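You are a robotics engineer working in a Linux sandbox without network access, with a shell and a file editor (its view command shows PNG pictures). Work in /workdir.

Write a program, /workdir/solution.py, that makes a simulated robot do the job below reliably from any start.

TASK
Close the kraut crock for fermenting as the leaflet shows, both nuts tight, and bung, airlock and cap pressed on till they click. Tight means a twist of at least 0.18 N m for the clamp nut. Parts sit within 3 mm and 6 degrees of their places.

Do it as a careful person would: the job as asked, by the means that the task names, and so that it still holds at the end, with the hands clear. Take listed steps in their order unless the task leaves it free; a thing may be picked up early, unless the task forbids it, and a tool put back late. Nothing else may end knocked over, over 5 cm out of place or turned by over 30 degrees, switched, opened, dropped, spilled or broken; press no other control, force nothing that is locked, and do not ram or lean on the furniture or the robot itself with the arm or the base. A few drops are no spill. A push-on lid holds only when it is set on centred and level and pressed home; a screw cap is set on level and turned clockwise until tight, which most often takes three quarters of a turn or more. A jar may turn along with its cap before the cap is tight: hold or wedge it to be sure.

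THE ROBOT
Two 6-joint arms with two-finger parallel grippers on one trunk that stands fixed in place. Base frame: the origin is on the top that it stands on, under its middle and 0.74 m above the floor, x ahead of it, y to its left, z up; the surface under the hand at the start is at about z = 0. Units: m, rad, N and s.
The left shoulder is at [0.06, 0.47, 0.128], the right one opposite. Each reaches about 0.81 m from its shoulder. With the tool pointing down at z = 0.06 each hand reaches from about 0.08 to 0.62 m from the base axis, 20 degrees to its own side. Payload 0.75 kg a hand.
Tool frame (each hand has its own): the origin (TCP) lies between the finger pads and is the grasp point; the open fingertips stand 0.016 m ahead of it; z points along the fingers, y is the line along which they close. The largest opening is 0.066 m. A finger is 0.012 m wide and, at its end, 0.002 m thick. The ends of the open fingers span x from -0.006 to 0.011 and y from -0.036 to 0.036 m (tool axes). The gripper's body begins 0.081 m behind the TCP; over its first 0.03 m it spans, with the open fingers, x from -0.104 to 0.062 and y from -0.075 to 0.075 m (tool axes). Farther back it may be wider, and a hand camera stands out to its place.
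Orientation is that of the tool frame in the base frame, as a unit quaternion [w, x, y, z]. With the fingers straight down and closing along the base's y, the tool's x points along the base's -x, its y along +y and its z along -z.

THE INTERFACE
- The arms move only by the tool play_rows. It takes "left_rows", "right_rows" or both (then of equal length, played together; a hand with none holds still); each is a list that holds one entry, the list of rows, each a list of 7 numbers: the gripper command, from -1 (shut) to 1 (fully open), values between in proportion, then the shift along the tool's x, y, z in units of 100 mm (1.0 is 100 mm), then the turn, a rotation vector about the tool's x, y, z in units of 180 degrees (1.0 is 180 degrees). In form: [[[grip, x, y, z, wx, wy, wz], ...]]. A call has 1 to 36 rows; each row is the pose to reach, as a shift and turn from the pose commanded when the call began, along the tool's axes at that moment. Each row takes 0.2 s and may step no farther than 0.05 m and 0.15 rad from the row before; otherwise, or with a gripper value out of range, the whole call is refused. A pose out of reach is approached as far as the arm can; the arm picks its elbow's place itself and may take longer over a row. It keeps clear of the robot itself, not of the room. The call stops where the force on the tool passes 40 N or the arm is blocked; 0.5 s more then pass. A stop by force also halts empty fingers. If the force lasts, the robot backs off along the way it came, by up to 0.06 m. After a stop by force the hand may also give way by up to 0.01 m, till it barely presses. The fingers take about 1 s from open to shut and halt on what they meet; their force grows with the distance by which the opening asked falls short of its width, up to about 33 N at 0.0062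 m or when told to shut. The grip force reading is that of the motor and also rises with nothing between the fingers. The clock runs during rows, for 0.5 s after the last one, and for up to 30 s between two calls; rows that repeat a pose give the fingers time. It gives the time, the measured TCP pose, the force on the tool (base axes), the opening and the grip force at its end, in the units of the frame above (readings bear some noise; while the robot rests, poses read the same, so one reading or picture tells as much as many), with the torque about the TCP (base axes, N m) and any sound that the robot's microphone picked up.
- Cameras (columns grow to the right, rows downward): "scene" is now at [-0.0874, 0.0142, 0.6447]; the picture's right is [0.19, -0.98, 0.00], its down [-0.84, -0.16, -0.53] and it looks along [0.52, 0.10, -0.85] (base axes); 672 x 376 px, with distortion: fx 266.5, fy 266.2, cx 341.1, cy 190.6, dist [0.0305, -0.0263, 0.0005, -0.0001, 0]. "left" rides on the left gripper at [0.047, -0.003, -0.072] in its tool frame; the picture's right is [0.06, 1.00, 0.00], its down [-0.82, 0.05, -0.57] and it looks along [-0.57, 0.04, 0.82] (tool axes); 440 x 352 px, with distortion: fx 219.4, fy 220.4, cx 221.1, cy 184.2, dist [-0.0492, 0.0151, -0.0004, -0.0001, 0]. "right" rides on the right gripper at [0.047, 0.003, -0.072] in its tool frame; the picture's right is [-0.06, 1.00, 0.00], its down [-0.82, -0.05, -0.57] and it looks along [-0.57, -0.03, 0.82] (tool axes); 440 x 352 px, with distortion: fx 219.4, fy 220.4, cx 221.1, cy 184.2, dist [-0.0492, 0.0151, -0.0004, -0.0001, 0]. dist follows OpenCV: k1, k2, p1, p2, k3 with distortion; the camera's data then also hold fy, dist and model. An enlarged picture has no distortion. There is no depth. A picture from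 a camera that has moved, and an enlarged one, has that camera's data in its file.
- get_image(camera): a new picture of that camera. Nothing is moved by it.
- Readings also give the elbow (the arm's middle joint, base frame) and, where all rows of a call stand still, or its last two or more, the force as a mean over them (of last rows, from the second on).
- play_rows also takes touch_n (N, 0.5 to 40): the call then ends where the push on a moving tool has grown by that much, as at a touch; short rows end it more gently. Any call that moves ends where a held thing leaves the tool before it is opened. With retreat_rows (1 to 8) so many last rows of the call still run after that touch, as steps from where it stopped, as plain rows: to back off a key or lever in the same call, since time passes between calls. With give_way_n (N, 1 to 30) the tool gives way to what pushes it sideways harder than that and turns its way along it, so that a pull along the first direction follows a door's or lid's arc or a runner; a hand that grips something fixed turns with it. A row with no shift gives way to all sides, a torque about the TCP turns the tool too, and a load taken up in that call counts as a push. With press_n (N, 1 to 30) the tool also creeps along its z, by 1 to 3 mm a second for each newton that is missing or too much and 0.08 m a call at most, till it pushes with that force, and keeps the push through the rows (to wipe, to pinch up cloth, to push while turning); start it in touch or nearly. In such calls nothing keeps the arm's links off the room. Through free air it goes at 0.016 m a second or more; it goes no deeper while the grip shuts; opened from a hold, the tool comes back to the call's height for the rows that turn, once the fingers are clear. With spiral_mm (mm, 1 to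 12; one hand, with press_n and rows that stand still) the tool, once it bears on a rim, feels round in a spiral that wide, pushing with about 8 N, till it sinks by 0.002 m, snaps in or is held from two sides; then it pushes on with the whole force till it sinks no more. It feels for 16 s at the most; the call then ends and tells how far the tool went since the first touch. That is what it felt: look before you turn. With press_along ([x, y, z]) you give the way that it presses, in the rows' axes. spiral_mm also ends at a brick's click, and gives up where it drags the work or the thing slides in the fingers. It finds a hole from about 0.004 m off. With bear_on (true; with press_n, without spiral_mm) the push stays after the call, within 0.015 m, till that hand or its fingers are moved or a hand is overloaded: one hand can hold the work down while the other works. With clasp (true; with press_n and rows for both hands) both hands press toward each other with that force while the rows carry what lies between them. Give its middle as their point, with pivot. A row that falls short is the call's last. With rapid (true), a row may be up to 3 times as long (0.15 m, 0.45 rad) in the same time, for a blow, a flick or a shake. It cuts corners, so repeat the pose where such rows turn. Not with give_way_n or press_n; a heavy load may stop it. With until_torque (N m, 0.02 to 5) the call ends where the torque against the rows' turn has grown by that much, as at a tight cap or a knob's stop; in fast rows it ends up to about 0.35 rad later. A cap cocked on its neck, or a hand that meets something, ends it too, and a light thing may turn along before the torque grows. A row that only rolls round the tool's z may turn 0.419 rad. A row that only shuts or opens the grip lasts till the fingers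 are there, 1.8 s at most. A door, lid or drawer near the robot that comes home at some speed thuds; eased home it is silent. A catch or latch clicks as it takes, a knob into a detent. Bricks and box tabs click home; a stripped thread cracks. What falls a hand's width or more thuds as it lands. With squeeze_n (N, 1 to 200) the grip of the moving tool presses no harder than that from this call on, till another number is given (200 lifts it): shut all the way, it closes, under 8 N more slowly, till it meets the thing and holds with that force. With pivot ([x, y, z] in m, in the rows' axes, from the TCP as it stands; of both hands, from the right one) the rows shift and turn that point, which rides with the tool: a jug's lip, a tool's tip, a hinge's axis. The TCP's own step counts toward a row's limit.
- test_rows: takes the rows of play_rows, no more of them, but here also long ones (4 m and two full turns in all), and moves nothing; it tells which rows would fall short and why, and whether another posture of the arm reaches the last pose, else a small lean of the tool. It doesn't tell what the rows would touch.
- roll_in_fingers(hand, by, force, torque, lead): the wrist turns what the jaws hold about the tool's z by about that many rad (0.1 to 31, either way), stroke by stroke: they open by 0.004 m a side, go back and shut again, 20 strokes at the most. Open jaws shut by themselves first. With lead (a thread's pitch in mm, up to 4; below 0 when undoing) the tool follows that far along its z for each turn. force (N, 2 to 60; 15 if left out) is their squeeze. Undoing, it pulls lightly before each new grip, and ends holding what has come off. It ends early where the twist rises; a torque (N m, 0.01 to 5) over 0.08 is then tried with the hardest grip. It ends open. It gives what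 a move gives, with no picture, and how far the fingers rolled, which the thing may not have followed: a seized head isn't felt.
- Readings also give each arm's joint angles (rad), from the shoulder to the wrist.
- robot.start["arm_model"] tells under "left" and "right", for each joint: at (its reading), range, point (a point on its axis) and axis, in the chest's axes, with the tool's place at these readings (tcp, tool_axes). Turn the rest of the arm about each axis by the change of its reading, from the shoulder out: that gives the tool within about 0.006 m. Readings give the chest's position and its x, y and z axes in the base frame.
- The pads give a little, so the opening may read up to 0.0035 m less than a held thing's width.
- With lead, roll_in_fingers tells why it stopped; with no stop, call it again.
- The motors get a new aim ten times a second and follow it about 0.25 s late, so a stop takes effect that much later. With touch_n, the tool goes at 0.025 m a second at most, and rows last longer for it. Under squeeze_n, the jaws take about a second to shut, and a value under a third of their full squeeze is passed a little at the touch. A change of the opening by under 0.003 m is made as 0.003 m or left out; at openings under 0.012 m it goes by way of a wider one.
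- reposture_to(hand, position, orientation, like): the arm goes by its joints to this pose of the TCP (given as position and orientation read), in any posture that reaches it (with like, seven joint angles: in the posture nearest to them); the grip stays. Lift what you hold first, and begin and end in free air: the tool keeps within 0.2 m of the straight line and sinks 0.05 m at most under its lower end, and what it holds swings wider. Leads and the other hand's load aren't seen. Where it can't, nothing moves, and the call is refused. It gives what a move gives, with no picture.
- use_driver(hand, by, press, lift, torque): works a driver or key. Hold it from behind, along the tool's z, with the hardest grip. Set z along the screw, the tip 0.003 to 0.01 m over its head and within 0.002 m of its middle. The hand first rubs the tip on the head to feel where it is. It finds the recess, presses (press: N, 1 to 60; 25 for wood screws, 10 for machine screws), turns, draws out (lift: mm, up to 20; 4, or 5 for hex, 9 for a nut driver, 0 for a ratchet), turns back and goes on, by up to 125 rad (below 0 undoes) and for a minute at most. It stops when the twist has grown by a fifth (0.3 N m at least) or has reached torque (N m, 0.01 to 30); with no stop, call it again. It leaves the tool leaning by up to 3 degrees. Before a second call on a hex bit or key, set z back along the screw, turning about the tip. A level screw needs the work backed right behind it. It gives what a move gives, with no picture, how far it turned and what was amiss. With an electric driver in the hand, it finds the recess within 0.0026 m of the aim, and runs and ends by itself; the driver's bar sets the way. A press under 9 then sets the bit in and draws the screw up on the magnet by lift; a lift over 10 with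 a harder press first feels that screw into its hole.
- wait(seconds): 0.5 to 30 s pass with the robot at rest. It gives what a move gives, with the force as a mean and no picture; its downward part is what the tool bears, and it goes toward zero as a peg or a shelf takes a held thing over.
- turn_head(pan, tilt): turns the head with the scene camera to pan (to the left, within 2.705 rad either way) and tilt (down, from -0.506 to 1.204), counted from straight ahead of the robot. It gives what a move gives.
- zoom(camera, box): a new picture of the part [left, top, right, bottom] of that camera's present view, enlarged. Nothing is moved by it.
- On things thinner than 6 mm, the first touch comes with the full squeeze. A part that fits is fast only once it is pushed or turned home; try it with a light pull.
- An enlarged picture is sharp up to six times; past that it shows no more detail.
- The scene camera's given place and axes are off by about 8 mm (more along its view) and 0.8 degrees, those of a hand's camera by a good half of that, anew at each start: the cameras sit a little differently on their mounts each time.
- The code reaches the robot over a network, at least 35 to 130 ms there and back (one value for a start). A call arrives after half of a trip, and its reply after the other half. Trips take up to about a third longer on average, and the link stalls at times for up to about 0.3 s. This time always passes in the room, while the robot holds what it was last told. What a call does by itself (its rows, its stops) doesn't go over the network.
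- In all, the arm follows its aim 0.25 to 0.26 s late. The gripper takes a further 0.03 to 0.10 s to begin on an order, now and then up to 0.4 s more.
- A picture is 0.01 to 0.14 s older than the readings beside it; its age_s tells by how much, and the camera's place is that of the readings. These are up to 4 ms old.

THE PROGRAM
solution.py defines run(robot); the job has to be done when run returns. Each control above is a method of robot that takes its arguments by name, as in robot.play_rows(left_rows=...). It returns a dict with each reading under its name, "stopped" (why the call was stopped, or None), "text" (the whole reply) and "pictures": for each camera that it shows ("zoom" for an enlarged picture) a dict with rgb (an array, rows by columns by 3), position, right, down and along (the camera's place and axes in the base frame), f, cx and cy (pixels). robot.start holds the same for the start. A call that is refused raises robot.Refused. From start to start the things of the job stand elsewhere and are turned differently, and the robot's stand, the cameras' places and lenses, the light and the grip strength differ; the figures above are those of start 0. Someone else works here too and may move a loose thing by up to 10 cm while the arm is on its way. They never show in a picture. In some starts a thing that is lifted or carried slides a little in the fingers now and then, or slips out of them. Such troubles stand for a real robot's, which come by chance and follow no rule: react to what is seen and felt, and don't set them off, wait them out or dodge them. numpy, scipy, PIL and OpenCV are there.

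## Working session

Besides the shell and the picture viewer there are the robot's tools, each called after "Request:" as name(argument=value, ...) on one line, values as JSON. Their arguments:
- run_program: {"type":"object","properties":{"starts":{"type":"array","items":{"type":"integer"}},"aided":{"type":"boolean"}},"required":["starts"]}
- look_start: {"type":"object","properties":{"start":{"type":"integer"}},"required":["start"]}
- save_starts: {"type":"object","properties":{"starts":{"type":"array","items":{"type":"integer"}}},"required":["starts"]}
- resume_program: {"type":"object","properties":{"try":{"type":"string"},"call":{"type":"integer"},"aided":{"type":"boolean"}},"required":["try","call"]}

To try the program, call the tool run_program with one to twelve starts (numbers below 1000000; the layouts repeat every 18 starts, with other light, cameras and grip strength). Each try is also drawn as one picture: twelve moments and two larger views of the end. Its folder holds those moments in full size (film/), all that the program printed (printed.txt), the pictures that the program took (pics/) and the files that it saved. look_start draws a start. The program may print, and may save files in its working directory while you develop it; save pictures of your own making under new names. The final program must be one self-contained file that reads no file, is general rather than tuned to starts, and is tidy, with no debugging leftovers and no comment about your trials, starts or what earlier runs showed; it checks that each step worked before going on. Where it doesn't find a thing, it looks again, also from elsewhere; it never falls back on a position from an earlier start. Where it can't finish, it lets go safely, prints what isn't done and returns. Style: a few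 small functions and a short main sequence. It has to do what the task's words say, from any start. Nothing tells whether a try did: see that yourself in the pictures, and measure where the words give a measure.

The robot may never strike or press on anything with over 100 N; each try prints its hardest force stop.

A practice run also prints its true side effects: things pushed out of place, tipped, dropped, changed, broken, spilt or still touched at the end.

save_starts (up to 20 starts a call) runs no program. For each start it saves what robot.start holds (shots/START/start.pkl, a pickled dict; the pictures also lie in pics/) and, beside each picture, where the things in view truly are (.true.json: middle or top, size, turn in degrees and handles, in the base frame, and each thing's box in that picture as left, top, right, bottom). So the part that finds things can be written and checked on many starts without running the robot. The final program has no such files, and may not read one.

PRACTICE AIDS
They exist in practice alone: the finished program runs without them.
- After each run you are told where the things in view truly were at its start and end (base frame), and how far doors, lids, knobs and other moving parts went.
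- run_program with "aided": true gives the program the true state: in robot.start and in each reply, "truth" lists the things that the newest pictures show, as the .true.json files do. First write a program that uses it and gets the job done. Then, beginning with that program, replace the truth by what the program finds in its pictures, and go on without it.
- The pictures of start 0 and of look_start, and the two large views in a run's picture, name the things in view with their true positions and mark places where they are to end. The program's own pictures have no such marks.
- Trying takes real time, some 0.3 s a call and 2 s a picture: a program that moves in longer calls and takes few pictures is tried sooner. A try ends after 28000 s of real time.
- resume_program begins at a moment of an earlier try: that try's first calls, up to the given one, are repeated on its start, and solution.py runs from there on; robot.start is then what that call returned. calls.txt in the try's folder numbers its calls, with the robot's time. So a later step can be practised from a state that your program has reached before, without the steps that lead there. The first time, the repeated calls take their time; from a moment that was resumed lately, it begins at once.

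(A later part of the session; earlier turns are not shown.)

```bash
cd /workdir && cat src/d_parts.py
```

```text
# ---------------------------------------------------------------- the parts and where they are

# Colour against the table's: log red/green, log blue/green, log brightness; then the tolerance of each.
COLOURS = {
    'crock': (0.47, -0.47, -0.80, 0.20, 0.22, 0.35), 'holder': (0.44, -0.55, -0.50, 0.12, 0.15, 0.35),
    'lid': (0.35, -0.52, -0.05, 0.12, 0.16, 0.35), 'grid': (0.13, -0.12, 0.45, 0.09, 0.09, 0.32),
    'stone': (0.14, -0.14, -0.10, 0.09, 0.09, 0.50), 'seal': (0.95, -0.45, -0.55, 0.40, 0.22, 0.60),
    'nut': (-0.42, 0.42, -0.45, 0.27, 0.25, 0.60), 'bung': (0.13, -0.07, -0.95, 0.16, 0.16, 0.50),
    'cup': (0.05, -0.075, 0.27, 0.05, 0.05, 0.25), 'bell': (1.30, -0.15, -0.65, 0.40, 0.20, 0.55),
    'cap': (0.33, -1.50, -0.25, 0.22, 0.60, 0.50),
}
TABLE = (0, 0, -0.2, 0.07, 0.07, 0.45)
CELL = 0.003
AREA = np.dstack(np.meshgrid(np.arange(-0.1, 0.7, CELL), np.arange(-0.58, 0.7, CELL), indexing='ij'))
OPEN_TABLE = (norm(AREA) > 0.075) & ((AREA[..., 0] > 0.08) | (abs(AREA[..., 1]) < 0.36))
LID_TOP = 0.1347
LYING = {'cup': 16.5, 'bell': 10.75, 'nut': 13.95, 'bung': 13.3}


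@dataclass(eq=False)
class Part:
    """Its pose is None while it is held or not found. In the hand, it was gripped as planned and lies as in_hand."""
    kind: str
    pose: np.ndarray = None
    in_hand: np.ndarray = None
    planned: np.ndarray = None
    not_at: tuple = ()
    at_crock: bool = False
    sunk: bool = False
    jammed: bool = False
    fitted: bool = False
    misses: int = 0
    turns: float = 0

    @property
    def shape(self):
        return SUNK_STONE if self.sunk else SHAPES[self.kind]

    @property
    def least_quality(self):
        """The fit from which it counts as seen; the clear cup shows few edges."""
        return 0.39 if self.kind == 'cup' else 0.53

    def forget(self):
        self.not_at, self.pose, self.sunk, self.fitted = (*self.not_at, self.middle), None, False, False

    @property
    def body(self):
        return self.shape, self.pose

    @property
    def middle(self):
        return apply(self.pose, self.shape.middle)

    def stand_at(self, middle):
        self.pose = frame(middle, (0, 0, np.arctan2(self.pose[1, 0], self.pose[0, 0]))) @ frame(-self.shape.middle)

    def rests(self, position, step=5):
        """The ways in which it can lie on the table with its middle over a position, in groups."""
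        middle = self.shape.middle
        turns = spin('z', np.arange(0, 180 if self.kind in ('crock', 'lid') else 360, step) * DEG)
        ways = [(np.eye(4)[None] if self.kind not in ('crock', 'holder', 'lid', 'stone') else turns, middle[2])]
        if self.kind in LYING:
            ways.append((turns[::2] @ spin('y', np.pi / 2), LYING[self.kind] * MM))
        return [frame((*position[:2], height)) @ turned @ frame(-middle) for turned, height in ways]


def askew(pose):
    """A pose, and the same tipped over a little in many ways."""
    return [pose @ frame(turn=(x * DEG, y * DEG, 0)) for x, y in itertools.product((0, -5, 5, -11, 11, -18, 18), repeat=2)]


def best_turn(picture, bodies, widest):
    """The turn about the first body's axis at which lugs, ears and nuts fit best; the round middle is left out."""
    shape, axis = bodies[0]
    turns = axis @ spin('z', np.arange(-widest, widest + 1, 3) * DEG) @ inv(axis)
    return turns[search(picture.with_hidden([(DRUM, axis @ up(2 * shape.middle[2]))]),
                        [[(shape, turn @ pose) for shape, pose in bodies] for turn in turns], 6)[0]]


def locate(picture, part, groups, reach, sigma):
    """The best fit of a part from groups of poses, and its quality. What lies on its side is tried end for end."""
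    tried = [measure_one(picture, part.shape, poses, reach, sigma) for poses in groups]
    pose = max(tried, key=lambda found: found[1])[0]
    if 1 < tilt(pose) < 2.1:
        waist = np.array([0, 0, 0.0384]) if part.kind == 'cup' else part.shape.middle
        swapped = pose @ frame(waist) @ spin('y', np.pi) @ frame(-waist)
        tried.append(measure_one(picture, part.shape, [swapped], reach, sigma))
    elif part.kind in ('crock', 'lid'):
        tried.append(measure_one(picture, part.shape, [best_turn(picture, [(part.shape, pose)], 90) @ pose], 0.004, sigma))
    return max(tried, key=lambda found: found[1])


def tints(picture):
    """Each pixel's colour against that of the table round it, as in COLOURS."""
    r, g, b = np.log(cv2.GaussianBlur(picture.rgb.astype(np.float32), (0, 0), 0.8) + 10).transpose(2, 0, 1)
    colour = np.dstack([r - g, b - g, (r + g + b) / 3])
    ground = picture.on_level(np.dstack(np.meshgrid(*map(np.arange, picture.size))), 0)
    bare = (norm((ground[..., :2] - (0.25, 0.05)) / (0.35, 0.55)) < 1) & (picture.screen > 8)
    if not bare.any():
        return colour * np.nan
    usual = np.median(colour[bare], 0)
    table = (abs(colour - usual) < (0.06, 0.06, 0.4)).all(2).astype(np.float32)[..., None]
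    near = cv2.blur(np.dstack([(colour - usual) * table, table]), (91, 91))
    return colour - usual - near[..., :3] / (near[..., 3:] + 0.02)


def coloured(picture, part):
    """The pixels that have the part's colour, in light or shade."""
    colour = np.array(COLOURS[part.kind])
    return (abs(tints(picture) - colour[:3]) < colour[3:] * (1.3, 1.3, 3)).all(2)


def has_colour(picture, part, pose):
    """Whether the part's colour shows where it would be in a pose."""
    alike = coloured(picture, part)[picture.depths([(part.shape, pose)]) < np.minimum(picture.screen + 0.004, 8)]
    return alike.sum() > 0.4 * len(alike) + 30


def from_above(pictures, colour, height):
    """Map over AREA of where the pictures show a colour, and of where they see at all."""
    points = np.dstack([AREA, AREA[..., 0] * 0 + height])
    alike, seen = np.zeros((2, *AREA.shape[:2]), np.float32)
    for picture in pictures:
        if picture.tints is None:
            picture.tints = tints(picture)
        uv = picture.pixels(np.eye(4), points)[0]
        shown = (sample(picture.screen, uv) > 8) & ((uv > 0) & (uv < picture.size)).all(2)
        alike += shown * sample((abs(picture.tints - colour[:3]) < colour[3:]).all(2).astype(np.float32), uv)
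        seen += shown
    return alike / np.maximum(seen, 1), seen > 0


def sightings(part, pictures):
    """Places where a patch of the part's colour and size lies on the table, the likeliest first."""
    shape = part.shape
    alike, seen = from_above(pictures, COLOURS[part.kind], shape.middle[2])
    other = np.maximum(alike, seen - from_above(pictures, TABLE, shape.middle[2])[0])
    span = int(shape.radius * 1.5 / CELL) + 5
    r = np.hypot(*np.mgrid[-span:span + 1, -span:span + 1]) * CELL / (shape.radius + CELL)
    ring = (r > 1.15) & (r <= r[0, span])
    area = shape.area / (3 if part.kind == 'cup' else 1)
    score = np.minimum(cv2.filter2D(alike, -1, (r < 1) * (1 - 0.3 * r * r)) * CELL ** 2 / area, 1.2)
    score *= np.maximum(0, 1 - 1.3 * cv2.filter2D(other, -1, ring / ring.sum())) ** 2 * OPEN_TABLE
    for _ in range(3):
        if score.max() < 0.12:
            return
        distance = norm(AREA - AREA[np.unravel_index(score.argmax(), score.shape)])
        score[distance < max(shape.radius, 0.03)] = 0
        yield np.r_[np.average(AREA[distance < shape.radius], 0, alike[distance < shape.radius] + 1e-6), shape.middle[2]]


PUSH_FITS = {'bung': 1, 'cup': 2, 'cap': 3}


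class Bench:
    """All that is known about the things on the table."""

    def __init__(self, head, arms):
        self.head, self.arms, self.ear = head, arms, arms[0].ear
        kinds = 'leaflet crock holder lid grid seal stone stone cap bell nut nut bung cup'
        self.parts = [Part(kind) for kind in kinds.split()]
        self.crock = self.named('crock')[0]

    def named(self, *kinds):
        return [part for kind in kinds for part in self.parts if part.kind == kind]

    def known(self, but=()):
        return [part for part in self.parts if part.pose is not None and part not in but]

    def bodies(self, but=()):
        bases = [(ARM_BASE, frame(apply(nudge(arm.errors[6:12]), arm.shoulder) * (1, 1, 0))) for arm in self.arms]
        return [(POST, np.eye(4)), *bases, *[part.body for part in self.known(but)]]

    def assembly(self, but=None):
        """The crock and the parts that show on it."""
        hidden = [but] + self.named('grid', 'stone') * self.named('lid')[0].fitted
        return [self.crock] + [part for part in self.parts if part.fitted and part not in hidden]

    def loose(self):
        return [part for part in self.parts if not part.fitted and part.kind in HANDLES]

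    def clicked(self, part):
        """Whether a push fit and all those beneath it were heard going home."""
        return self.ear.fits >= PUSH_FITS[part.kind]

    def move_crock(self, motion):
        for part in self.known(self.named('leaflet')):
            if part.middle[2] > 0.06:
                part.pose = motion @ part.pose

    def find_leaflet(self, doubt):
        """The leaflet stands somewhere at the back, facing the robot; doubt is that of the table's height in mm."""
        picture, leaflet = self.head.whole(), self.named('leaflet')[0]
        picture.hide_behind(self.bodies([leaflet]), 2)
        groups = [[frame((x, y, 0), (0, 0, yaw * DEG)) for y in (0, -0.15, 0.15) for yaw in range(-105, -74, 3)]
                  for x in (0.58, 0.65, 0.72)]
        pose, quality = locate(picture, leaflet, groups, 0.1, spread([60, 60, doubt], [doubt / 8, doubt / 8, 5]))
        if quality > 0.5:
            leaflet.pose = pose

    def identify(self, part, camera, position, doubt):
        """Looks closely at a position, and takes the part's pose from there if its outline fits."""
        picture = camera.close_up(position, part.shape.radius + 0.015)
        if camera in self.arms:
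            camera.masked(picture)
        picture.hide_behind(self.bodies([part]), 2)
        sigma = spread([30, 30, doubt], [doubt / 8, doubt / 8, 6])
        pose, quality = locate(picture, part, part.rests(position), 0.012 + part.shape.radius / 4, sigma)
        uv = picture.pixels(pose, part.shape.cloud)[0]
        if quality > part.least_quality and ((uv > 0) & (uv < picture.size)).all(1).mean() > 0.7:
            part.pose, part.at_crock = pose, False
            return True
        return False

    def spot(self, camera, parts, doubt=2.0, pictures=None):
        """Looks for those of the parts that have no pose. Only a hand gives a place that proved wrong a second look."""
        missing = [part for part in parts if part.pose is None and part.kind in COLOURS]
        if missing:
            pictures = pictures or camera.overview()
            for picture in pictures:
                picture.hide_behind(self.bodies())
        for part in missing:
            places = [place for place in sightings(part, pictures)
                      if sum(norm(place - wrong) < 0.02 for wrong in part.not_at) <= (camera in self.arms)]
            if any(self.identify(part, camera, place, doubt) for place in places):
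                for picture in pictures:
                    picture.hide_behind([part.body])

    def crock_motion(self, picture, parts, reach, widest):
        """How the crock has slid and turned (by up to some degrees) in a picture, and the fit's quality."""
        def slid(motion, reach):
            poses, quality = measure(picture, [[(part.shape, motion @ part.pose) for part in parts]],
                                     motion @ self.crock.pose @ up(0.13), reach,
                                     spread([reach / MM, reach / MM, 0.05], [0.005, 0.005, 3]))
            return poses[0] @ inv(self.crock.pose), quality

        motion, quality = slid(np.eye(4), reach)
        turn = best_turn(picture, [(part.shape, motion @ part.pose) for part in parts], widest) if widest else np.eye(4)
        return (motion, quality) if turn[0, 0] > 0.9999 else max((motion, quality), slid(turn @ motion, 0.006), key=lambda f: f[1])

    def follow_crock(self):
        """Measures the crock, with all that is on it, from the head, unless a loose lid hides it; searches if it has moved."""
        if any(lid.at_crock and not lid.fitted for lid in self.named('lid')):
            return
        for reach in (0.012, 0.11, 0.012):
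            picture = self.head.close_up(apply(self.crock.pose, np.array([0, 0, 0.1])), 0.09 + reach)
            motion, quality = self.crock_motion(picture, self.assembly(), reach, 90)
            if quality > 0.5 or reach > 0.1:
                self.move_crock(motion)
            if quality > 0.5 and reach < 0.1:
                return
        raise Trouble('the crock is not to be seen')

    def find_on_crock(self, part, seat):
        """Looks from the head for a part in or near its seat, across it, or where its colour shows on the lid."""
        picture, (lid,) = self.head.close_up(apply(self.crock.pose, np.array([0, 0, 0.14])), 0.11), self.named('lid')
        picture.hide_behind([other.body for other in self.assembly(but=part)], 1)
        searches = [([seat.pose], 0), (askew(seat.pose @ up(0.004)), 0)]
        if lid.fitted:
            top = apply(seat.on.pose, seat.on.shape.cloud)[:, 2].max()
            on_lid = picture.depths([lid.body]) < np.minimum(picture.screen + 0.003, 8)
            patch = cv2.blur(np.float32(coloured(picture, part) & on_lid), (15, 15))
            spot = picture.on_level(np.array(cv2.minMaxLoc(patch)[3], float), LID_TOP + part.shape.middle[2])
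            searches += [(up(top) @ poses, 0.15 * (part.kind == 'bell')) for poses in part.rests(seat.pose[:3, 3])[1:]]
            searches += [(up(LID_TOP) @ poses, 0) for poses in part.rests(spot)] * int(patch.max() > 0.7)
        best = 0.6 if part.kind == 'stone' else 0.4
        for poses, bonus in searches:
            pose, quality = locate(picture, part, [poses], 0.012, spread([8, 8, 1], [2, 2, 5]))
            if quality * (1 + bonus) > best and (part.kind == 'cup' or has_colour(picture, part, pose)):
                part.pose, best = pose, quality * (1 + bonus)

    def refresh(self):
        """Forgets loose parts where the head sees bare table (but not the clear cup), and looks for the missing."""
        pictures = self.head.overview()
        bare = from_above(pictures, TABLE, 0.005)[0]
        for part in self.loose():
            if part.pose is not None and part.middle[2] < 0.06 and part.kind != 'cup':
                i, j = np.rint((apply(part.pose, part.shape.cloud)[:, :2] - AREA[0, 0]) / CELL).astype(int).T
                if bare[i.clip(0, len(bare) - 1), j.clip(0, bare.shape[1] - 1)].mean() > 0.8:
                    part.pose = None
        self.spot(self.head, self.loose(), pictures=pictures)

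    def level(self):
        """Corrects the head camera's height and tilt so that the large things stand upright on z = 0."""
        rows = [np.eye(3, 4) / (0.015, 0.014, 0.014, 1)]
        for part in self.known(self.named('leaflet')):
            rows.append(np.r_[1, part.middle[:2], part.pose[2, 3]] * part.shape.radius / 0.06 / MM)
            rows.append(np.c_[np.eye(2, 3, 1), -part.pose[:2, 2]] * part.shape.radius / 0.1 / (0.4 * DEG))
        height, along_x, along_y = least_squares(lambda p: np.vstack(rows) @ np.r_[p, -1], np.zeros(3), loss='soft_l1').x
        correction = frame((0, 0, -height), (-along_y, along_x, 0))
        self.head.correction = correction @ self.head.correction
        for part in self.known():
            eye, middle = self.head.viewpoint[:3, 3], apply(correction, part.middle)
            part.stand_at(eye + (middle - eye) * (part.shape.middle[2] - eye[2]) / (middle[2] - eye[2]))

    def take_stock(self):
        """Levels the head camera by the large things, then looks for the rest."""
        large = self.named('crock', 'holder', 'lid', 'grid')
        self.find_leaflet(12)
        self.spot(self.head, large, doubt=12)
        self.level()
        for part in large:
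            if part.pose is not None:
                self.identify(part, self.head, part.middle, 6)
        self.level()
        self.find_leaflet(3)
        self.spot(self.head, self.parts)
```

```bash
cd /workdir && cat src/e_arm.py src/i_nuts.py
```

```text
# ---------------------------------------------------------------- the arms

STICTION = np.array([2.5, 18, 6, 4, 6, 4]) / 1000
DITHER = np.array([5, 0, 12, 8, 12, 8]) / 1000
SAG = np.array([0, -10, -6, 0, 0, 0]) / 1000
SAG_WHEN_STRETCHED = np.array([0, -23, 0, 0, 0, 0]) / 1000
STIFFNESS = np.array([200, 150, 280, 120, 120, 13])
SHOULDER, WIDEST = 1, 0.066
HAND_BALLS = np.array([(0, 34, 0, 32), (0, -34, 0, 32), (0, 37, -67, 58), (0, -37, -67, 58), (-68, 0, -117, 53)]) * MM


def pointing(position, yaw=0.0, lean=0.0, toward=None):
    """Tool pose that points down, leaning so that the fingers point toward an azimuth."""
    toward = yaw if toward is None else toward
    return frame(position) @ spin('z', toward) @ spin('y', -lean) @ spin('z', yaw - toward) @ spin('y', np.pi)


@dataclass
class Ear:
    """Counts the push fits that were heard going home, less those heard coming loose."""
    fits: int = 0

    def listen(self, reply):
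        heard = str(reply.get('heard'))
        self.fits += heard.count('snap') - heard.count('pop')


class Arm(Camera):
    """Joint angles q are those read by the motors; poses are true ones, as far as calibrated."""

    def __init__(self, robot, side, ear):
        self.robot, self.side, self.sign, self.ear = robot, side, 1 if side == 'left' else -1, ear
        model = robot.start['arm_model'][side]
        shoulder, elbow, wrist, tcp = np.array([*(model['point'][j] for j in (1, 3, 5)), model['tcp']])
        self.shoulder = shoulder + robot.start['chest position']
        self.upper, self.fore, self.hand = norm(elbow - shoulder), norm(wrist - elbow), norm(tcp - wrist)
        self.crook = np.arccos((elbow - shoulder)[2] / self.upper) - model['at'][1]
        self.low, self.high = np.array([[-1.32, -1.7, 0.72, -2.2, 0.3, -2.92], [1.32, 1.17, 2.95, 2.2, 2.12, 2.92]])
        self.errors, self.mount_error, self.sightings = np.zeros(18), np.zeros(6), []
        self.read(robot.start)
        self.lens = Picture(robot.start['pictures'][side], None)
        self.mount = inv(self.forward(self.q)) @ camera_pose(robot.start['pictures'][side])
        self.aim, self.sag, self.grip, self.load = self.q, np.zeros(6), 1.0, None
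        self.troubled, self.failures, self.trim = False, [], np.eye(4)

    def forearm(self, q):
        return (frame(self.shoulder) @ spin('z', q[..., 0]) @ spin('y', q[..., 1] + self.crook) @ up(self.upper)
                @ spin('y', q[..., 2] - self.crook))

    def forward(self, q):
        return (self.forearm(q) @ up(self.fore) @ spin('z', q[..., 3]) @ spin('y', q[..., 4]) @ spin('z', q[..., 5])
                @ up(self.hand))

    def inverse(self, pose, least_bend=0.0):
        x, y, z = np.moveaxis(pose[..., :3, 3] - self.hand * pose[..., :3, 2] - self.shoulder, -1, 0)
        cosine = (x * x + y * y + z * z - self.upper ** 2 - self.fore ** 2) / (2 * self.upper * self.fore)
        swing, bend = np.arctan2(y, x), np.arccos(np.clip(cosine, -1, np.cos(least_bend)))
        lift = np.arctan2(np.hypot(x, y), z) - np.arctan2(self.fore * np.sin(bend), self.upper + self.fore * np.cos(bend))
        r = spin('y', -lift - bend) @ spin('z', -swing) @ pose
        return np.stack([swing, lift - self.crook, bend + self.crook, np.arctan2(r[..., 1, 2], r[..., 0, 2]),
                         tilt(r), np.arctan2(r[..., 2, 1], -r[..., 2, 0])], -1)

    def tool_at(self, q, errors=None):
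        errors = self.errors if errors is None else errors
        return self.trim @ nudge(errors[6:12]) @ self.forward(q + errors[:6])

    def camera_at(self, q, errors=None):
        errors = self.errors if errors is None else errors
        return self.tool_at(q, errors) @ nudge_about(self.mount[:3, 3], errors[12:]) @ self.mount

    def joints_for(self, pose):
        return self.inverse(inv(self.trim @ nudge(self.errors[6:12])) @ pose, 0.35 + self.errors[2]) - self.errors[:6]

    def slack(self, q):
        """How far the joints are inside their useful range."""
        return np.minimum(q - self.low, self.high - q).min(-1)

    def room(self, q):
        """How far the hand, taken as a few balls, keeps from the foot of its own arm."""
        balls = (self.forward(q) @ frame(HAND_BALLS[:, :3])[:, None])[..., :3, 3]
        beyond = np.stack([norm((balls - self.shoulder)[..., :2]) - 0.092, balls[..., 2] - 0.08], -1)
        return (norm(np.maximum(beyond, 0)) - HAND_BALLS[:, 3:]).min(0)

    def holding(self, q):
        """The aim that holds the joints at q against gravity."""
        return q + SAG + SAG_WHEN_STRETCHED * np.sin(q[..., 1:2] + self.crook) + self.sag

    def learn_sag(self, error):
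        self.sag = np.clip(self.sag + error, -0.015, 0.015)

    @property
    def tool(self):
        return self.tool_at(self.q)

    def read(self, reply):
        w, x, y, z = reply[self.side + '_orientation']
        self.q = self.inverse(frame(reply[self.side + '_position'], Rotation.from_quat([x, y, z, w]).as_rotvec()))
        self.opening, self.reply = reply[self.side + '_grip_width'], reply
        self.ear.listen(reply)

    def rows(self, path, start):
        steps = twist(inv(self.forward(start)) @ self.forward(np.array(path))) * np.repeat([10, 1 / np.pi], 3)
        for before, turn in zip(steps[:-1, 3:], steps[1:, 3:]):
            if norm(turn - before) > 1:
                turn -= 2 * unit(turn)
        return {self.side + '_rows': [[[self.grip, *step] for step in steps.tolist()]]}

    def play(self, path, **options):
        """Plays joint aims as rows. Tells whether they all ran; any stop but one on torque is trouble."""
        path = self.between([self.aim, *path])
        for first in range(0, len(path), 20):
            piece = path[first:first + 20]
            self.read(self.robot.play_rows(**self.rows(piece, self.aim), **options))
            stop = self.reply['stopped']
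            self.aim = self.q if stop else piece[-1]
            if stop and 'torque grew' in stop:
                return False
            if stop or abs(self.aim - self.q).max() > 0.2 or "robot's body" in self.reply['text']:
                self.anchor(self.holding(self.q))
                raise Trouble(f'the arm was held up: {stop or "it fell short"}')
        return True

    def between(self, waypoints, pace=1.0):
        """Joint aims through the waypoints, close enough to be rows."""
        path = []
        for a, b in zip(waypoints, waypoints[1:]):
            poses = self.forward(np.linspace(a, b, 9))
            steps = twist(inv(poses[:-1]) @ poses[1:])
            count = 8 * max(norm(steps[:, :3]).max() / 0.04, norm(steps[:, 3:]).max() / 0.13) / pace
            path += list(np.linspace(a, b, int(count) + 2)[1:])
        return path

    def can_follow(self, waypoints):
        """Asks the robot whether this way keeps clear of its own body."""
        path = self.between(waypoints)
        path = path[::-1][::len(path) // 30 + 1][::-1]
        return 'every row is in reach' in self.robot.test_rows(**self.rows(path, self.aim))['text']

    def anchor(self, aim):
        """Commands an aim close by outright, so that later rows count from a known pose."""
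        pose, readings = self.forward(aim), aim * (-self.sign, 1, 1, -self.sign, 1, -self.sign)
        with contextlib.suppress(self.robot.Refused):
            self.read(self.robot.reposture_to(hand=self.side, position=pose[:3, 3].tolist(),
                                              orientation=np.roll(Rotation.from_matrix(pose[:3, :3]).as_quat(), 1).tolist(),
                                              like=np.insert(readings, 2, 0).tolist()))
            self.aim = aim

    def follow(self, path, free=True, **options):
        """Takes the joints along a path, drawing each against its friction; in free air it learns their sag."""
        path = np.array([self.q, *path])
        ways, mark = np.zeros_like(path), self.q
        for i, q in enumerate(path[1:], 1):
            moved = abs(q - mark) > 0.002
            ways[i], mark = np.where(moved, np.sign(q - mark), ways[i - 1]), np.where(moved, q, mark)
        aims = (self.holding(path) + STICTION * ways)[1:]
        done = self.play([*aims, aims[-1]], **options)
        if done and free:
            self.learn_sag(0.5 * (path[-1] - self.q) * abs(ways[-1]))
        return done

    def line(self, goal, step=0.01, **options):
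        """Takes the tool straight to a pose."""
        start = self.tool
        way = twist(inv(start) @ goal)
        count = int(max(norm(way[:3]) / step, norm(way[3:]) / 0.08)) + 1
        return self.follow(self.joints_for(start @ nudge(np.outer(np.arange(1, count + 1) / count, way))), **options)

    def shoulder_still(self, goal):
        """Joints that reach the goal's position with the shoulder, the stickiest joint, left where it is."""
        q = self.joints_for(goal)
        slopes = twist(inv(goal) @ self.tool_at(q + np.eye(6) * 1e-4)).T * 1e4 / spread(0.2, 0.6)[:, None]
        lag = self.q[1] - q[1]
        return q + np.insert(np.linalg.lstsq(np.delete(slopes, 1, 1), -slopes[:, 1] * lag, None)[0], 1, lag)

    def settle(self, goal, within=0.5, point=(0, 0, 0)):
        """Brings a point of the tool within some mm of its goal, shaking the joints free of their friction."""
        for attempt in range(5):
            for _ in range(1 if attempt else 3):
                if abs(self.joints_for(goal)[1] - self.q[1]) > (0.014 if attempt else 0.009):
                    self.line(goal)
            error = apply(goal, np.array(point)) - apply(self.tool, np.array(point))
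            if norm(error * (1, 1, 0.4)) < within * MM and norm(twist(inv(goal) @ self.tool)[3:]) < 0.03:
                return
            q = self.shoulder_still(goal)
            aim = frame(apply(goal, np.array(point)) - apply(self.tool_at(q), np.array(point))) @ goal
            q = self.shoulder_still(aim)
            if attempt:
                self.learn_sag(0.6 * (self.shoulder_still(frame(error) @ aim) - q))
            self.play([self.holding(q) + DITHER * share for share in (*(-0.82) ** np.arange(13), 0, 0)])

    def swung(self, pose, height):
        """The pose as the shoulder alone would lift it by a height."""
        return self.tool_at(self.joints_for(pose) - np.eye(6)[1] * height / norm((pose[:3, 3] - self.shoulder)[:2]))

    def lower(self, depth):
        """Lets the tool down, or till it bears lightly, by the shoulder alone: the other joints stay as settled."""
        lever = norm((self.tool[:3, 3] - self.shoulder)[:2])
        goal = self.q[1] + depth / lever
        for _ in range(30):
            level, left = self.holding(self.q)[1] + STICTION[1], goal - self.q[1]
            aim = level + min(left, 0.016)
            if left < 0.0005 / lever or self.aim[1] > level + min(0.024, 0.008 + 0.036 * lever):
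                return
            lifts = np.linspace(self.aim[1], max(aim, self.aim[1] + np.clip(left, 0.003, 0.008)), 4)[[1, 2, 3, 3]]
            try:
                self.play([np.r_[self.aim[0], lift, self.aim[2:]] for lift in lifts])
            except Trouble:
                return

    def come_down(self, goal, within, point=(0, 0, 0)):
        self.settle(self.swung(goal, 0.003), within, point)
        self.lower(apply(self.tool, np.array(point))[2] - apply(goal, np.array(point))[2])

    def relax(self, joints=range(6)):
        self.play([np.where(np.isin(range(6), joints), self.holding(self.q), self.aim)] * 2)

    def press(self, goal, force, point):
        """Aims at a pose and so far beyond it that a point of the tool presses straight down with a force."""
        q = self.joints_for(goal)
        heights = (self.tool_at(q + np.eye(7, 6, -1) * 1e-4) @ np.r_[point, 1])[:, 2]
        torques = force * (heights[0] - heights[1:]) * 1e4
        aim = self.holding(q) + torques / STIFFNESS + STICTION * np.tanh(torques)
        self.play(([] if force else self.between([self.aim, aim], 0.1)) + [aim] * 3)

    def open(self, width):
        self.grip = float(np.clip(2 * width / WIDEST - 1, -1, 1))
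        self.play([self.aim])

    def close(self, force):
        self.grip = -1.0
        self.play([self.aim], squeeze_n=force)

    @property
    def viewpoint(self):
        return self.camera_at(self.q)

    def shoot(self, box):
        return Picture(self.robot.zoom(camera=self.side, box=box)['pictures']['zoom'], self.viewpoint)

    def masked(self, picture):
        picture.hide_behind(fingers(FINGERS, self.tool, self.opening))
        return picture

    def overview(self):
        return [self.masked(self.whole())]

    def calibrate_mount(self):
        """Finds how the camera sits, from the fingers' outlines at two openings."""
        views = []
        for self.grip in (0.0, 1.0):
            self.play([self.aim])
            views.append((self.whole(), self.tool, self.opening))
        result = fit([view[0] for view in views],
                     lambda x: [fingers(FINGER_TIPS, tool @ inv(nudge_about(self.mount[:3, 3], x)), opening)
                                for _, tool, opening in views], spread(4, 0.4), (14, 10, 6, 4, 2, 2))
        self.errors[12:] = self.mount_error = result.x

    def calibrate_joints(self, picture, landmarks):
        """Adds where the landmarks show the camera to be, and solves for the joints' offsets anew."""
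        def seen_from(x):
            return [(shape, picture.pose @ inv(picture.pose @ nudge(x)) @ pose) for shape, pose in landmarks]

        rolls = np.outer(np.arange(-8, 9, 2) * DEG, np.eye(6)[5])
        best, (du, dv) = search(picture, [seen_from(x) for x in rolls], 42 if len(self.sightings) < 3 else 14)
        start = rolls[best] + np.array([0, 0, 0, dv, -du, 0]) * 0.85 / picture.f
        result = fit([picture], lambda x: [seen_from(x)], spread(15, 4), (12, 10, 8, 5, 3, 2, 2), start)
        if result.quality() < 0.5 or result.matched.sum() < 60:
            return
        weights = np.linalg.cholesky(inv(9 * result.covariance + np.diag(spread(0.7, 0.2) ** 2))).T
        self.sightings.append((self.q, inv(picture.pose @ nudge(result.x)), weights))
        qs, measured, weights = map(np.array, zip(*self.sightings))
        prior, sigma = np.r_[np.zeros(12), self.mount_error], np.r_[[2 * DEG] * 6, spread([10, 10, 2], [0.3, 0.3, 1]), spread(1, 0.3)]

        def misfit(errors):
            seen = weights @ twist(measured @ self.camera_at(qs, errors))[..., None]
            return np.r_[seen.ravel(), (errors - prior) / sigma]

        self.errors = least_squares(misfit, self.errors, x_scale=sigma, loss='soft_l1', f_scale=2).x


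# ---------------------------------------------------------------- the nuts

TURN = 2 * np.pi
FREE_TURNS, ALL_TURNS = 5.9, 6.35
TIGHT, WRIST_DRAG = 0.18, 0.05
NUT_GRIP = up(0.0105)


def reach_nut(bench, nut, seat, wanted):
    """Takes a hand over the nut. Gives it and the tool poses (nut's frame) of its best clockwise stroke, up to a length."""
    nut.pose = seat.pose @ up(nut.pose[2, 3] - seat.pose[2, 3])
    terrain, leans = Terrain(bench.bodies([nut])), np.arange(-45, 46, 5) * DEG
    pads = PAD * np.where(leans[:, None] == 0, (0, 1, 1), 1)
    tools = ROUND[::-1, None] @ NUT_GRIP @ spin('y', np.pi - leans) @ frame(-pads)
    costs = np.array([reach_costs(arm, nut.pose @ tools, terrain, HANDLES['nut'], 0.02) for arm in bench.arms])
    windows = (np.arange(36)[:, None] + np.arange(wanted // 10 + 1)) % 36
    extra = np.minimum(costs - 3 * leans ** 2, 9)[:, windows]
    lengths = (extra < max(1.2, extra[:, :, :4].max(2).min() + 0.3)).cumprod(2).sum(2)
    if extra[:, :, :4].max(2).min() > 8:
        raise Trouble('no room to turn the nut')
    merits = (lengths - 1) * np.exp(-abs(leans) / 0.35 - 0.3 * extra[:, :, :4].mean(2))
    side, first, lean = np.unravel_index(merits.argmax(), merits.shape)
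    arm, stroke = bench.arms[side], tools[windows[first, :lengths[side, first, lean]], lean]
    approach(bench, arm, up(0.02) @ nut.pose @ stroke[0], HANDLES['nut'].opening)
    return arm, stroke


def upright(tool):
    return tilt(tool) > np.pi - 0.06


def sweep(arm, axis, angle, shift=(0, 0, 0), **options):
    """Turns the hand about an upright axis, with a shift; an upright hand only rolls. Gives the torque then felt."""
    shares = np.linspace(0, 1, int(abs(angle) / 0.17) + 2)
    path = arm.joints_for(frame(np.outer(shares, shift)) @ axis @ spin('z', shares * angle) @ inv(axis) @ arm.tool)
    if upright(arm.tool):
        path = arm.q + np.outer(shares, -angle * np.eye(6)[5])
    done = arm.follow(arm.between([*path, path[-1], path[-1]], 1.1), free=False, **options)
    return -arm.forward(arm.q)[:3, 2] @ arm.reply[arm.side + '_moment'] if done else np.inf


def find_nut(bench, arm, nut, seat):
    """Measures how high the nut stands over its seat at the foot of the stud (mm)."""
    pose, seated = sight(bench, arm, nut, seat)
    aside, above, turned = misfit(nut, pose, seated)
    if aside > 2.5 or turned > 10:
        if above > -1.5 and nut.pose[2, 3] > seated[2, 3] - 1.5 * MM:
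            nut.pose, nut.fitted, nut.turns = pose, False, 0
            raise Trouble('the nut is not on its stud')
        above = (nut.pose[2, 3] - seated[2, 3]) / MM
    nut.pose = seated @ up(above * MM)
    return (nut.pose[2, 3] - LID_TOP) / MM


def turn_nut(arm, nut, stroke, angles, home, **options):
    """Grips the nut, turns it clockwise by one angle after another, and lets go. Gives the torques felt.

    The hand draws toward the nut's home meanwhile, so that many strokes don't walk the crock across the table.
    """
    start = nut.pose @ stroke[0]
    arm.settle(start, 0.6, (inv(stroke[0]) @ NUT_GRIP)[:3, 3])
    arm.close(200)
    if not holds(arm, nut):
        raise Trouble('missed the nut')
    back = np.clip(0.35 * (home - nut.middle)[:2], -0.006, 0.006) / len(angles)
    torques = [sweep(arm, nut.pose, -angle, (*back, -angle / TURN * MM), **options) for angle in angles]
    turn = inv(nut.pose) @ arm.tool @ inv(start) @ nut.pose
    angle = (0.3 - np.arctan2(turn[1, 0], turn[0, 0])) % TURN - 0.3
    nut.turns += max(angle, 0.1) / TURN
    arm.relax()
    arm.open(HANDLES['nut'].opening * MM)
    arm.line(up(0.004 if upright(start) else 0.01) @ arm.tool)
    if np.isinf(torques).any():
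        arm.anchor(arm.aim)
    sweep(arm, nut.pose, angle)
    return torques


def run_down(bench, nut, seat, spare):
    """Sets a nut on its stud and turns it down to some spare turns short of the lid, which so stays level."""
    if not nut.fitted:
        set_in(bench, nut, seat)
    arm, stroke = reach_nut(bench, nut, seat, 310)
    home, longest = nut.middle, (len(stroke) - 1) * 10 * DEG
    for _ in range(90):
        left = max(FREE_TURNS - nut.turns, find_nut(bench, arm, nut, seat) - 2.2) - spare
        if left < 0.03 or nut.turns > 10:
            break
        turn_nut(arm, nut, stroke, [min(left * TURN, longest)], home, until_torque=0.3)
    arm.line(up(0.02) @ arm.tool)
    if left > 0.5:
        nut.turns = 3
        raise Trouble('the nut does not go down')


def tighten(bench, nut, seat):
    """Gives a nut short twists, more than its thread can take, until it has held out against several of them.

    A leaning wrist feels only part of the twist, and less surely.
    """
    arm, stroke = reach_nut(bench, nut, seat, 30)
    home, lean, held_out = nut.middle, np.pi - tilt(stroke[0]), 0
    for _ in range(30):
        find_nut(bench, arm, nut, seat)
        held_out += max(turn_nut(arm, nut, stroke, [8 * DEG] * 2, home)) > (TIGHT + WRIST_DRAG) * np.cos(lean) ** 2
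        if held_out >= 3 + lean // (12 * DEG) and nut.turns > ALL_TURNS:
            break
    arm.line(up(0.02) @ arm.tool)
    if held_out < 3:
        raise Trouble('the nut does not get tight')
```

```bash
cd /workdir && cat src/f_plan.py src/g_handling.py
```

```text
# ---------------------------------------------------------------- planning

@dataclass
class Handle:
    """Where a part is gripped (mm, its own frame), how wide it reads there, and how far the fingers open."""
    point: tuple
    width: float
    opening: float
    force: float = 30


HANDLES = {
    'grid': Handle((0, 0, 25), 12.6, 28), 'stone': Handle((0, 28, 25), 14.9, 23),
    'seal': Handle((0, 62, 7), 7.8, 20), 'lid': Handle((0, 0, 19.5), 43.1, 60),
    'nut': Handle((0, 0, 9), 26.7, 42), 'bung': Handle((0, 0, 20), 26.6, 44, 12),
    'cup': Handle((0, 0, 48), 31.9, 48), 'bell': Handle((0, 0, 24), 21, 34), 'cap': Handle((0, 0, 8), 38.9, 54),
}
PAD = np.array([0.0025, 0, 0.011])
ROUND = spin('z', np.arange(0, 360, 10) * DEG)
HOVER = 0.045
REGRIP = 0.7
SIDE_WALL = -0.575
STEEPEST = 51 * DEG


def grasps(kind):
    """Tool poses in the part's frame."""
    turns = {'stone': ROUND, 'lid': ROUND, 'seal': ROUND[::18]}.get(kind, ROUND[:1])
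    leans = np.arange(-140, 141, 5 if kind == 'cup' else 10) if kind in LYING else np.arange(-50, 51, 10)
    tools = turns[:, None] @ spin('y', np.pi - leans * DEG) @ frame(-PAD)
    return frame(np.array(HANDLES[kind].point) * MM) @ tools.reshape(-1, 4, 4)


def twins(kind, pose):
    """The poses in which the part looks the same."""
    return pose @ {'stone': ROUND[:1], 'lid': ROUND[::18]}.get(kind, ROUND)


def nearest_twin(kind, pose, other):
    poses = twins(kind, pose)
    return poses[norm(twist(inv(poses) @ other)[:, 3:]).argmin()]


def misfit(part, pose, seated):
    """How far a pose lies aside from and above the seated one (mm), and how far it is turned (degrees)."""
    middle = frame(part.shape.middle)
    error = twist(inv(nearest_twin(part.kind, seated, pose) @ middle) @ pose @ middle) / spread(1, 1)
    return norm(error[:2]), error[2], norm(error[3:] if part.kind in ('stone', 'lid') else error[3:5])


def cloud(*skins):
    return np.vstack([skin.reshape(-1, 3) for skin in skins]) * MM


TIP_CLOUD = cloud(loft(oblong(-12, 16, 1, 18, -22), oblong(-2, 8.5, 0, 2, 16), step=6))
KNUCKLE_CLOUD = cloud(loft(oblong(-24, 30, 2, 27, -68), oblong(-18, 23, 2, 25, -36), step=14))
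BODY_CLOUD = cloud(block(-30, 30, 75, -110, -70, 16), block(36, 62, 16, -110, -63, 12),
                   block(-115, -30, 28, -135, -82, 16), block(-40, 40, 40, -240, -110, 22))


class Terrain:
    """Height maps of the things on the table, swollen by a few margins."""
    CORNER, STEP, MARGINS = np.array([-0.3, -0.9]), 0.002, (0, 0.002, 0.008, 0.018)

    def __init__(self, bodies):
        quads = np.vstack([apply(pose, shape.quads[shape.normals @ pose[2, :3] > 0.01]) for shape, pose in bodies])
        heights, tops = np.zeros((620, 900), np.float32), quads[..., 2].max(1)
        outlines = self.cells(quads)[..., ::-1].astype(np.int32)
        for i in np.argsort(tops):
            cv2.fillConvexPoly(heights, np.ascontiguousarray(outlines[i]), tops[i])
        heights[:, :self.cells(np.array([0, SIDE_WALL]))[1]] = 1
        self.maps = [cv2.dilate(heights + (heights > 0) * np.float32(margin),
                                cv2.getStructuringElement(cv2.MORPH_ELLIPSE, (2 * round(margin / self.STEP) + 1,) * 2))
                     for margin in self.MARGINS]

    def cells(self, points):
        return np.rint((points[..., :2] - self.CORNER) / self.STEP).astype(int).clip(0, (619, 899))

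    def crowding(self, poses, points, costs, sag=0.0):
        """For each pose, the cost of the tightest margin that one of the points breaks."""
        moved = points @ poses[:, :3, :3].transpose(0, 2, 1) + poses[:, None, :3, 3]
        i, j = self.cells(moved).transpose(2, 0, 1)
        return np.max([(moved[..., 2] - sag < heights[i, j]).any(1) * cost for heights, cost in zip(self.maps, costs)], 0)

    def cost(self, arm, q, openings, load=None):
        """How closely postures come to things; 100 or more is a collision."""
        tools = arm.tool_at(q)
        tips, knuckles = (np.vstack([(points + (0, opening / 2, 0)) * (1, side, 1) for side in (1, -1) for opening in openings])
                          for points in (TIP_CLOUD, KNUCKLE_CLOUD))
        cost = self.crowding(tools, tips, (100, 1.5, 0.3, 0.05))
        cost += self.crowding(tools, np.vstack([knuckles, BODY_CLOUD]), (100, 100, 5, 0.4), 0.008)
        cost += self.crowding(arm.forearm(q), cloud(block(-30, 30, 30, 60, 300, 30)), (100, 100, 5, 0.4), 0.01)
        return cost if load is None else cost + self.crowding(tools, load, (100, 100, 1, 0.2), 0.005)


def reach_costs(arm, tools, terrain, handle, hover):
    """The cost of working at each tool pose, coming from hover above it; infinite where it can't be done.

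    Poses like those in which the present step has already failed cost more.
    """
    cost, lean = np.full(tools.shape[:-2], np.inf), np.pi - tilt(tools)
    usable = (lean < STEEPEST) & (abs(tools[..., 2, 1]) < 0.36)
    if usable.any():
        q, above = (arm.joints_for(up(height) @ tools[usable]) for height in (0.002, hover))
        slack = np.minimum(arm.slack(q), arm.slack(above))
        stretch = np.maximum(1 - np.minimum(q, above)[:, 2], 0)
        cramp = np.maximum(0.025 - np.minimum(arm.room(q), arm.room(above)), 0) / 0.01
        costs = np.where(slack > 0, 3 * lean[usable] ** 2 + 3 * np.maximum(0.15 - slack, 0) + 0.03 * abs(q[:, 5])
                         + 6 * tools[usable][:, 2, 1] ** 2 + 30 * stretch ** 2 + cramp ** 2, np.inf)
        for failure in arm.failures:
            costs += 2 * np.exp(-norm(twist(inv(failure) @ tools[usable]) / spread(70, 30)) ** 2)
        costs[slack > 0] += terrain.cost(arm, q[slack > 0], (handle.width * MM, handle.opening * MM)) if (slack > 0).any() else 0
        cost[usable] = np.where(costs < 100, costs, np.inf)
    return cost


def cheapest(costs, task):
    if not np.isfinite(costs).any():
        raise Trouble(f'no room to {task}')
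    return np.unravel_index(costs.argmin(), costs.shape)


@dataclass
class Target:
    """The poses that a part may be let go at, from how high it comes down, and an eye that is to see it there."""
    poses: np.ndarray
    hover: float = HOVER
    eye: np.ndarray = None

    def costs(self, arm, tools, terrain, handle):
        costs = reach_costs(arm, tools, terrain, handle, self.hover)
        if self.eye is None:
            return costs
        hand = tools[..., :3, 3] - 0.11 * tools[..., :3, 2] - self.eye
        return 2 * costs + np.exp(-(norm(np.cross(hand, unit(self.poses[0, :3, 3] - self.eye))) / 0.06) ** 2)


@dataclass
class Move:
    cost: float
    arm: Arm
    grasp: np.ndarray
    target: Target


class Planner:
    """Chooses the arm and grasp that take a part to its target, by way of the table if need be."""

    def __init__(self, bench, part, ignoring=()):
        self.arms, self.part, self.terrain = bench.arms, part, Terrain(bench.bodies([part, *ignoring]))
        self.grasps, self.handle = grasps(part.kind), HANDLES[part.kind]

    def costs(self, target):
        """Indexed by arm, pose and grasp."""
        tools = target.poses[:, None] @ self.grasps
        return np.array([target.costs(arm, tools, self.terrain, self.handle) for arm in self.arms])

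    def free_spots(self, tilts):
        """Targets on the table with room round them, those nearest to both arms first."""
        spots = np.array([(x, y) for x in np.arange(0.17, 0.47, 0.03) for y in np.arange(-0.3, 0.31, 0.03)])
        for spot in spots[np.argsort(norm((spots - (0.28, 0)) * (1, 1.3)))]:
            poses = np.vstack(self.part.rests(spot, 15 if self.part.kind in LYING else 45))
            poses = poses[np.isin(np.rint(tilt(poses) / DEG), tilts)]
            for pose in poses[self.terrain.crowding(up(0.001) @ poses, self.part.shape.cloud, (1, 1, 1, 1)) == 0]:
                yield Target(twins(self.part.kind, pose))

    def spot_for_load(self, arm):
        """A target on the table for the held part; one that hangs askew may be stood on its edge to fall flat."""
        part, spots = self.part, list(itertools.islice(self.free_spots((0, 90)), 150))
        for askew, spot in itertools.product((0, 20, -20, 40, -40), spots):
            tools = spot.poses @ inv(part.in_hand) @ nudge_about(PAD, np.eye(6)[4] * askew * DEG)
            tools = up(-np.array([apply(tool @ part.in_hand, part.shape.cloud)[:, 2].min() for tool in tools])) @ tools
            if spot.costs(arm, tools, self.terrain, self.handle).min() < 3:
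                return Target(tools @ part.in_hand)
        raise Trouble(f'no place to put the {part.kind} down')

    def picking(self):
        return self.costs(Target(twins(self.part.kind, self.part.pose)))

    def can_pick(self):
        return np.isfinite(self.picking).any()

    def move(self, target, placing, later=0.0):
        """The best move to a target, given the costs of placing by arm and grasp, and of what has to follow."""
        total = self.picking + placing[:, None]
        arm, twin, grasp = np.unravel_index(total.argmin(), total.shape)
        return Move(total.min() + later, self.arms[arm], twins(self.part.kind, np.eye(4))[twin] @ self.grasps[grasp], target)

    def table_moves(self):
        """Moves to free spots, each with the costs of gripping the part there."""
        for spot in self.free_spots([90 if self.part.kind == 'cup' or tilt(self.part.pose) > 2 else 0]):
            resting = self.costs(spot).min(1)
            yield self.move(spot, resting), resting

    def first_move(self, target):
        ending = self.costs(target).min(1)
        best, least = self.move(target, ending), self.picking.min() + ending.min() + REGRIP
        for count, (move, resting) in enumerate(self.table_moves()):
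            if best.cost < least + 0.3 + count * 0.02 or np.isinf(least):
                break
            move.cost += min((resting + ending).min(), 30) + REGRIP
            best = min(best, move, key=lambda m: m.cost)
        if not np.isfinite(best.cost):
            raise Trouble(f'no way to move the {self.part.kind}')
        return best


def raised(arm, q, height, shift):
    """A posture above q, drawn in toward the shoulder as far as that takes."""
    tool = arm.tool_at(q)
    tool = frame((*shift, max(0, height - tool[2, 3]))) @ tool
    wrist = apply(tool, np.array([0, 0, -arm.hand])) - arm.shoulder
    excess = max(0, norm(wrist[:2]) - np.sqrt(max(0.575 ** 2 - wrist[2] ** 2, 0.01)))
    return arm.joints_for(frame(-excess * unit(wrist * (1, 1, 0))) @ tool).clip(arm.low, arm.high)


def travel(bench, arm, goal):
    """Takes the arm to a posture by the clearest of many ways over the things."""
    held = arm.load
    terrain = Terrain(bench.bodies([held]))
    load = apply(held.in_hand, held.shape.cloud[::len(held.shape.cloud) // 250 + 1]) if held else None
    random, ways = np.random.default_rng(0), [[arm.q, goal]]
    for height, scatter in itertools.product(np.arange(0.1, 0.37, 0.03), (0, 0.03, 0.06)):
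        ways.append([arm.q, *[raised(arm, q, height, random.normal(size=2) * scatter) for q in (arm.q, goal)], goal])

    def cost(way):
        path = np.array(arm.between(way, 0.4))
        costs = terrain.cost(arm, path, [arm.opening], load)
        return np.where(costs < 100, costs, 1e4).sum() + len(path) * 0.01

    for way in sorted(ways, key=cost)[:6]:
        if cost(way) < 1e4 and arm.can_follow(way):
            arm.follow(arm.between(way, 0.65 if held else 0.8))
            return
    arm.failures.append(arm.tool_at(goal))
    raise Trouble('no clear way for the arm')


# ---------------------------------------------------------------- picking up and putting down

CLEAR_VIEW = 50


def holds(arm, part):
    return 0.55 < arm.opening / MM / HANDLES[part.kind].width < 1.3


def measure_load(arm, picture=None):
    """Measures how the held part sits in the fingers."""
    part, pads = arm.load, arm.tool @ frame(PAD)
    if not holds(arm, part):
        raise Trouble(f'the {part.kind} has slipped out')
    picture = picture or arm.masked(arm.close_up(apply(arm.tool @ part.in_hand, part.shape.middle), part.shape.radius))
    fits = [(0.4, part.in_hand)]
    for angles, reach, sway, doubt in (([0], 0.005, 0.3, 0), ([0, -4, 4, -8, 8], 0.004, 1, 0.08), ([0, *range(-78, 79, 12)], 0.012, 1, 0.18)):
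        if max(quality for quality, _ in fits) < 0.9 - doubt:
            poses = [pads @ spin('y', angle * DEG) @ frame(-PAD) @ part.in_hand for angle in angles]
            pose, quality = measure_one(picture, part.shape, poses, reach, spread([3, 0.5, 3], sway * np.array([1.5, 4, 3])), pads)
            fits.append((quality - doubt, inv(arm.tool) @ pose))
        if part.kind == 'bung' or part.sunk:
            break
    part.in_hand = max(fits, key=lambda found: found[0])[1]


def park(bench, arms):
    for arm in arms:
        if abs(arm.q - parking(arm)).max() > 0.1:
            travel(bench, arm, parking(arm))
            arm.anchor(arm.aim)
        arm.trim = np.eye(4)


def approach(bench, arm, pose, opening):
    """Takes one empty hand to a pose, with the other out of the way."""
    park(bench, [other for other in bench.arms if other is not arm])
    arm.open(opening * MM)
    travel(bench, arm, arm.joints_for(pose))


def reach_over(bench, tools, handle, touched, hover):
    """Takes an empty hand over the best of some tool poses. Gives the arm and the indices of that pose."""
    target, terrain = Target(touched[0].pose[None], hover, bench.head.viewpoint[:3, 3]), Terrain(bench.bodies(touched))
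    costs = np.array([target.costs(arm, tools, terrain, handle) for arm in bench.arms])
    side, turn, lean = cheapest(costs, f'reach the {touched[0].kind}')
    approach(bench, bench.arms[side], up(hover + 0.01) @ tools[turn, lean], CLEAR_VIEW)
    return bench.arms[side], turn, lean


def confirm(bench, arm, part):
    """Measures a part from the hand above it, and tells whether it lies as the grip was planned for."""
    picture = arm.masked(arm.close_up(part.middle, part.shape.radius + 0.015))
    picture.hide_behind(bench.bodies([part]), 2)
    expected, on_table = part.pose, part.middle[2] < 0.06
    sigma = spread([10, 10, 2], [0.5, 0.5, 5] if on_table else [3, 3, 5])
    pose, quality = locate(picture, part, [[expected]], 0.012, sigma)
    if quality < 0.75:
        other, rival = locate(picture, part, part.rests(part.middle) if on_table else [askew(expected)], 0.018, sigma)
        pose, quality = (other, rival) if rival > quality + 0.1 else (pose, quality)
    if quality < (part.least_quality if on_table else 0.4):
        part.forget()
        bench.spot(arm, [part])
        raise Trouble(f'the {part.kind} is not where it was')
    part.pose = nearest_twin(part.kind, pose, expected)
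    return misfit(part, pose, expected)[2] < 15


def pick(bench, part, move):
    """Lifts a part, unless a close look calls for another plan. Tells which."""
    arm, handle = move.arm, HANDLES[part.kind]
    approach(bench, arm, up(HOVER) @ part.pose @ move.grasp, CLEAR_VIEW if part.sunk else handle.opening)
    if not confirm(bench, arm, part):
        return False
    arm.open(handle.opening * MM)
    goal = up(-1.5 * MM * min(part.misses, 2)) @ part.pose @ move.grasp
    arm.line(up(0.025) @ goal)
    arm.line(up(0.005) @ goal)
    arm.come_down(goal, 1.0)
    arm.relax([SHOULDER])
    arm.close(handle.force)
    if abs(arm.opening / MM - handle.width) > 2 + part.misses / 2:
        part.misses += 1
        raise Trouble(f'missed the {part.kind}')
    aside = apply(inv(arm.tool) @ goal, PAD)[1]
    part.in_hand, part.planned = frame((0, -aside, 0)) @ inv(arm.tool) @ part.pose, inv(move.grasp)
    part.pose, part.not_at, part.misses, arm.load = None, (), 0, part
    part.fitted = part.sunk = part.jammed = False
    arm.line(up(HOVER) @ arm.tool)
    measure_load(arm)
    return True


def carry(bench, arm, target):
    """Takes the held part over the target; gives the index of the pose chosen there."""
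    part, terrain = arm.load, Terrain(bench.bodies())
    as_planned = all(np.less(misfit(part, part.in_hand, part.planned), (5, 5, 7)))
    tools = target.poses @ inv(np.array([part.in_hand, part.planned][:1 + as_planned]))[:, None]
    costs = target.costs(arm, tools, terrain, HANDLES[part.kind]) + 50 * np.arange(len(tools))[:, None]
    best = cheapest(costs, f'set the {part.kind} down as it is held')
    travel(bench, arm, arm.joints_for(up(target.hover) @ tools[best]))
    return best[1]


def let_go(arm, relax=True):
    if relax:
        arm.relax()
    part, arm.load = arm.load, None
    part.pose = arm.tool @ part.in_hand
    arm.open(HANDLES[part.kind].opening * MM)
    arm.line(up(HOVER) @ arm.tool)


def put_down(bench, arm, target):
    part = arm.load
    part.at_crock = part.sunk = False
    pose = target.poses[carry(bench, arm, target)]
    measure_load(arm)
    arm.line(up(0.008) @ pose @ inv(part.in_hand))
    arm.come_down(up(0.003) @ pose @ inv(part.in_hand), 1.5)
    arm.lower(0.006)
    let_go(arm)
    part.pose = pose


def make_room(bench, part):
    """Sets aside the nearest of the loose parts that keep the hands from a part."""
    others = [other for other in bench.loose() if other is not part and other.pose is not None]
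    others.sort(key=lambda other: norm(other.middle - part.middle) - other.shape.radius)
    for other in others[:3] * int(Planner(bench, part, others[:3]).can_pick()):
        for move, _ in itertools.islice(Planner(bench, other).table_moves(), 60):
            if move.cost < 20 and norm(move.target.poses[0, :3, 3] - part.middle) > 0.15:
                if pick(bench, other, move):
                    put_down(bench, move.arm, move.target)
                return
    part.forget()
    raise Trouble(f'no way to grip the {part.kind} where it seems to be')


def fetch(bench, part, target):
    """Gets the part into a hand that can take it to the target; one that seems hard to grip gets a close look first."""
    if tilt(part.pose) > 1 and Planner(bench, part).picking.min() > 8:
        tools = frame(part.middle + (0, 0, 0.07)) @ ROUND[:, None] @ spin('y', np.radians(range(140, 221, 10)))
        confirm(bench, reach_over(bench, tools, HANDLES[part.kind], [part], 0.01)[0], part)
    for _ in range(7):
        planner = Planner(bench, part)
        if not planner.can_pick():
            make_room(bench, part)
            continue
        move = planner.first_move(target)
        if pick(bench, part, move):
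            if move.target is target:
                return move.arm
            put_down(bench, move.arm, move.target)
    raise Trouble(f'no grip found for the {part.kind}')


def empty_hand(bench, arm):
    """Draws a hand back after trouble, and sets what it still holds on the table."""
    part = arm.load
    if part:
        arm.close(HANDLES[part.kind].force)
    if part and not holds(arm, part):
        arm.load = None
    if not arm.load and arm.grip == -1:
        arm.open(arm.opening + 0.008)
    if arm.tool[2, 3] < 0.24:
        arm.follow(np.linspace(arm.q, raised(arm, arm.q, arm.tool[2, 3] + 0.05, (0, 0)), 6))
    if arm.load:
        put_down(bench, arm, Planner(bench, part).spot_for_load(arm))


def clear_hands(bench):
    for arm in bench.arms:
        if arm.load or arm.troubled:
            empty_hand(bench, arm)
        arm.troubled = False
    park(bench, bench.arms)
```

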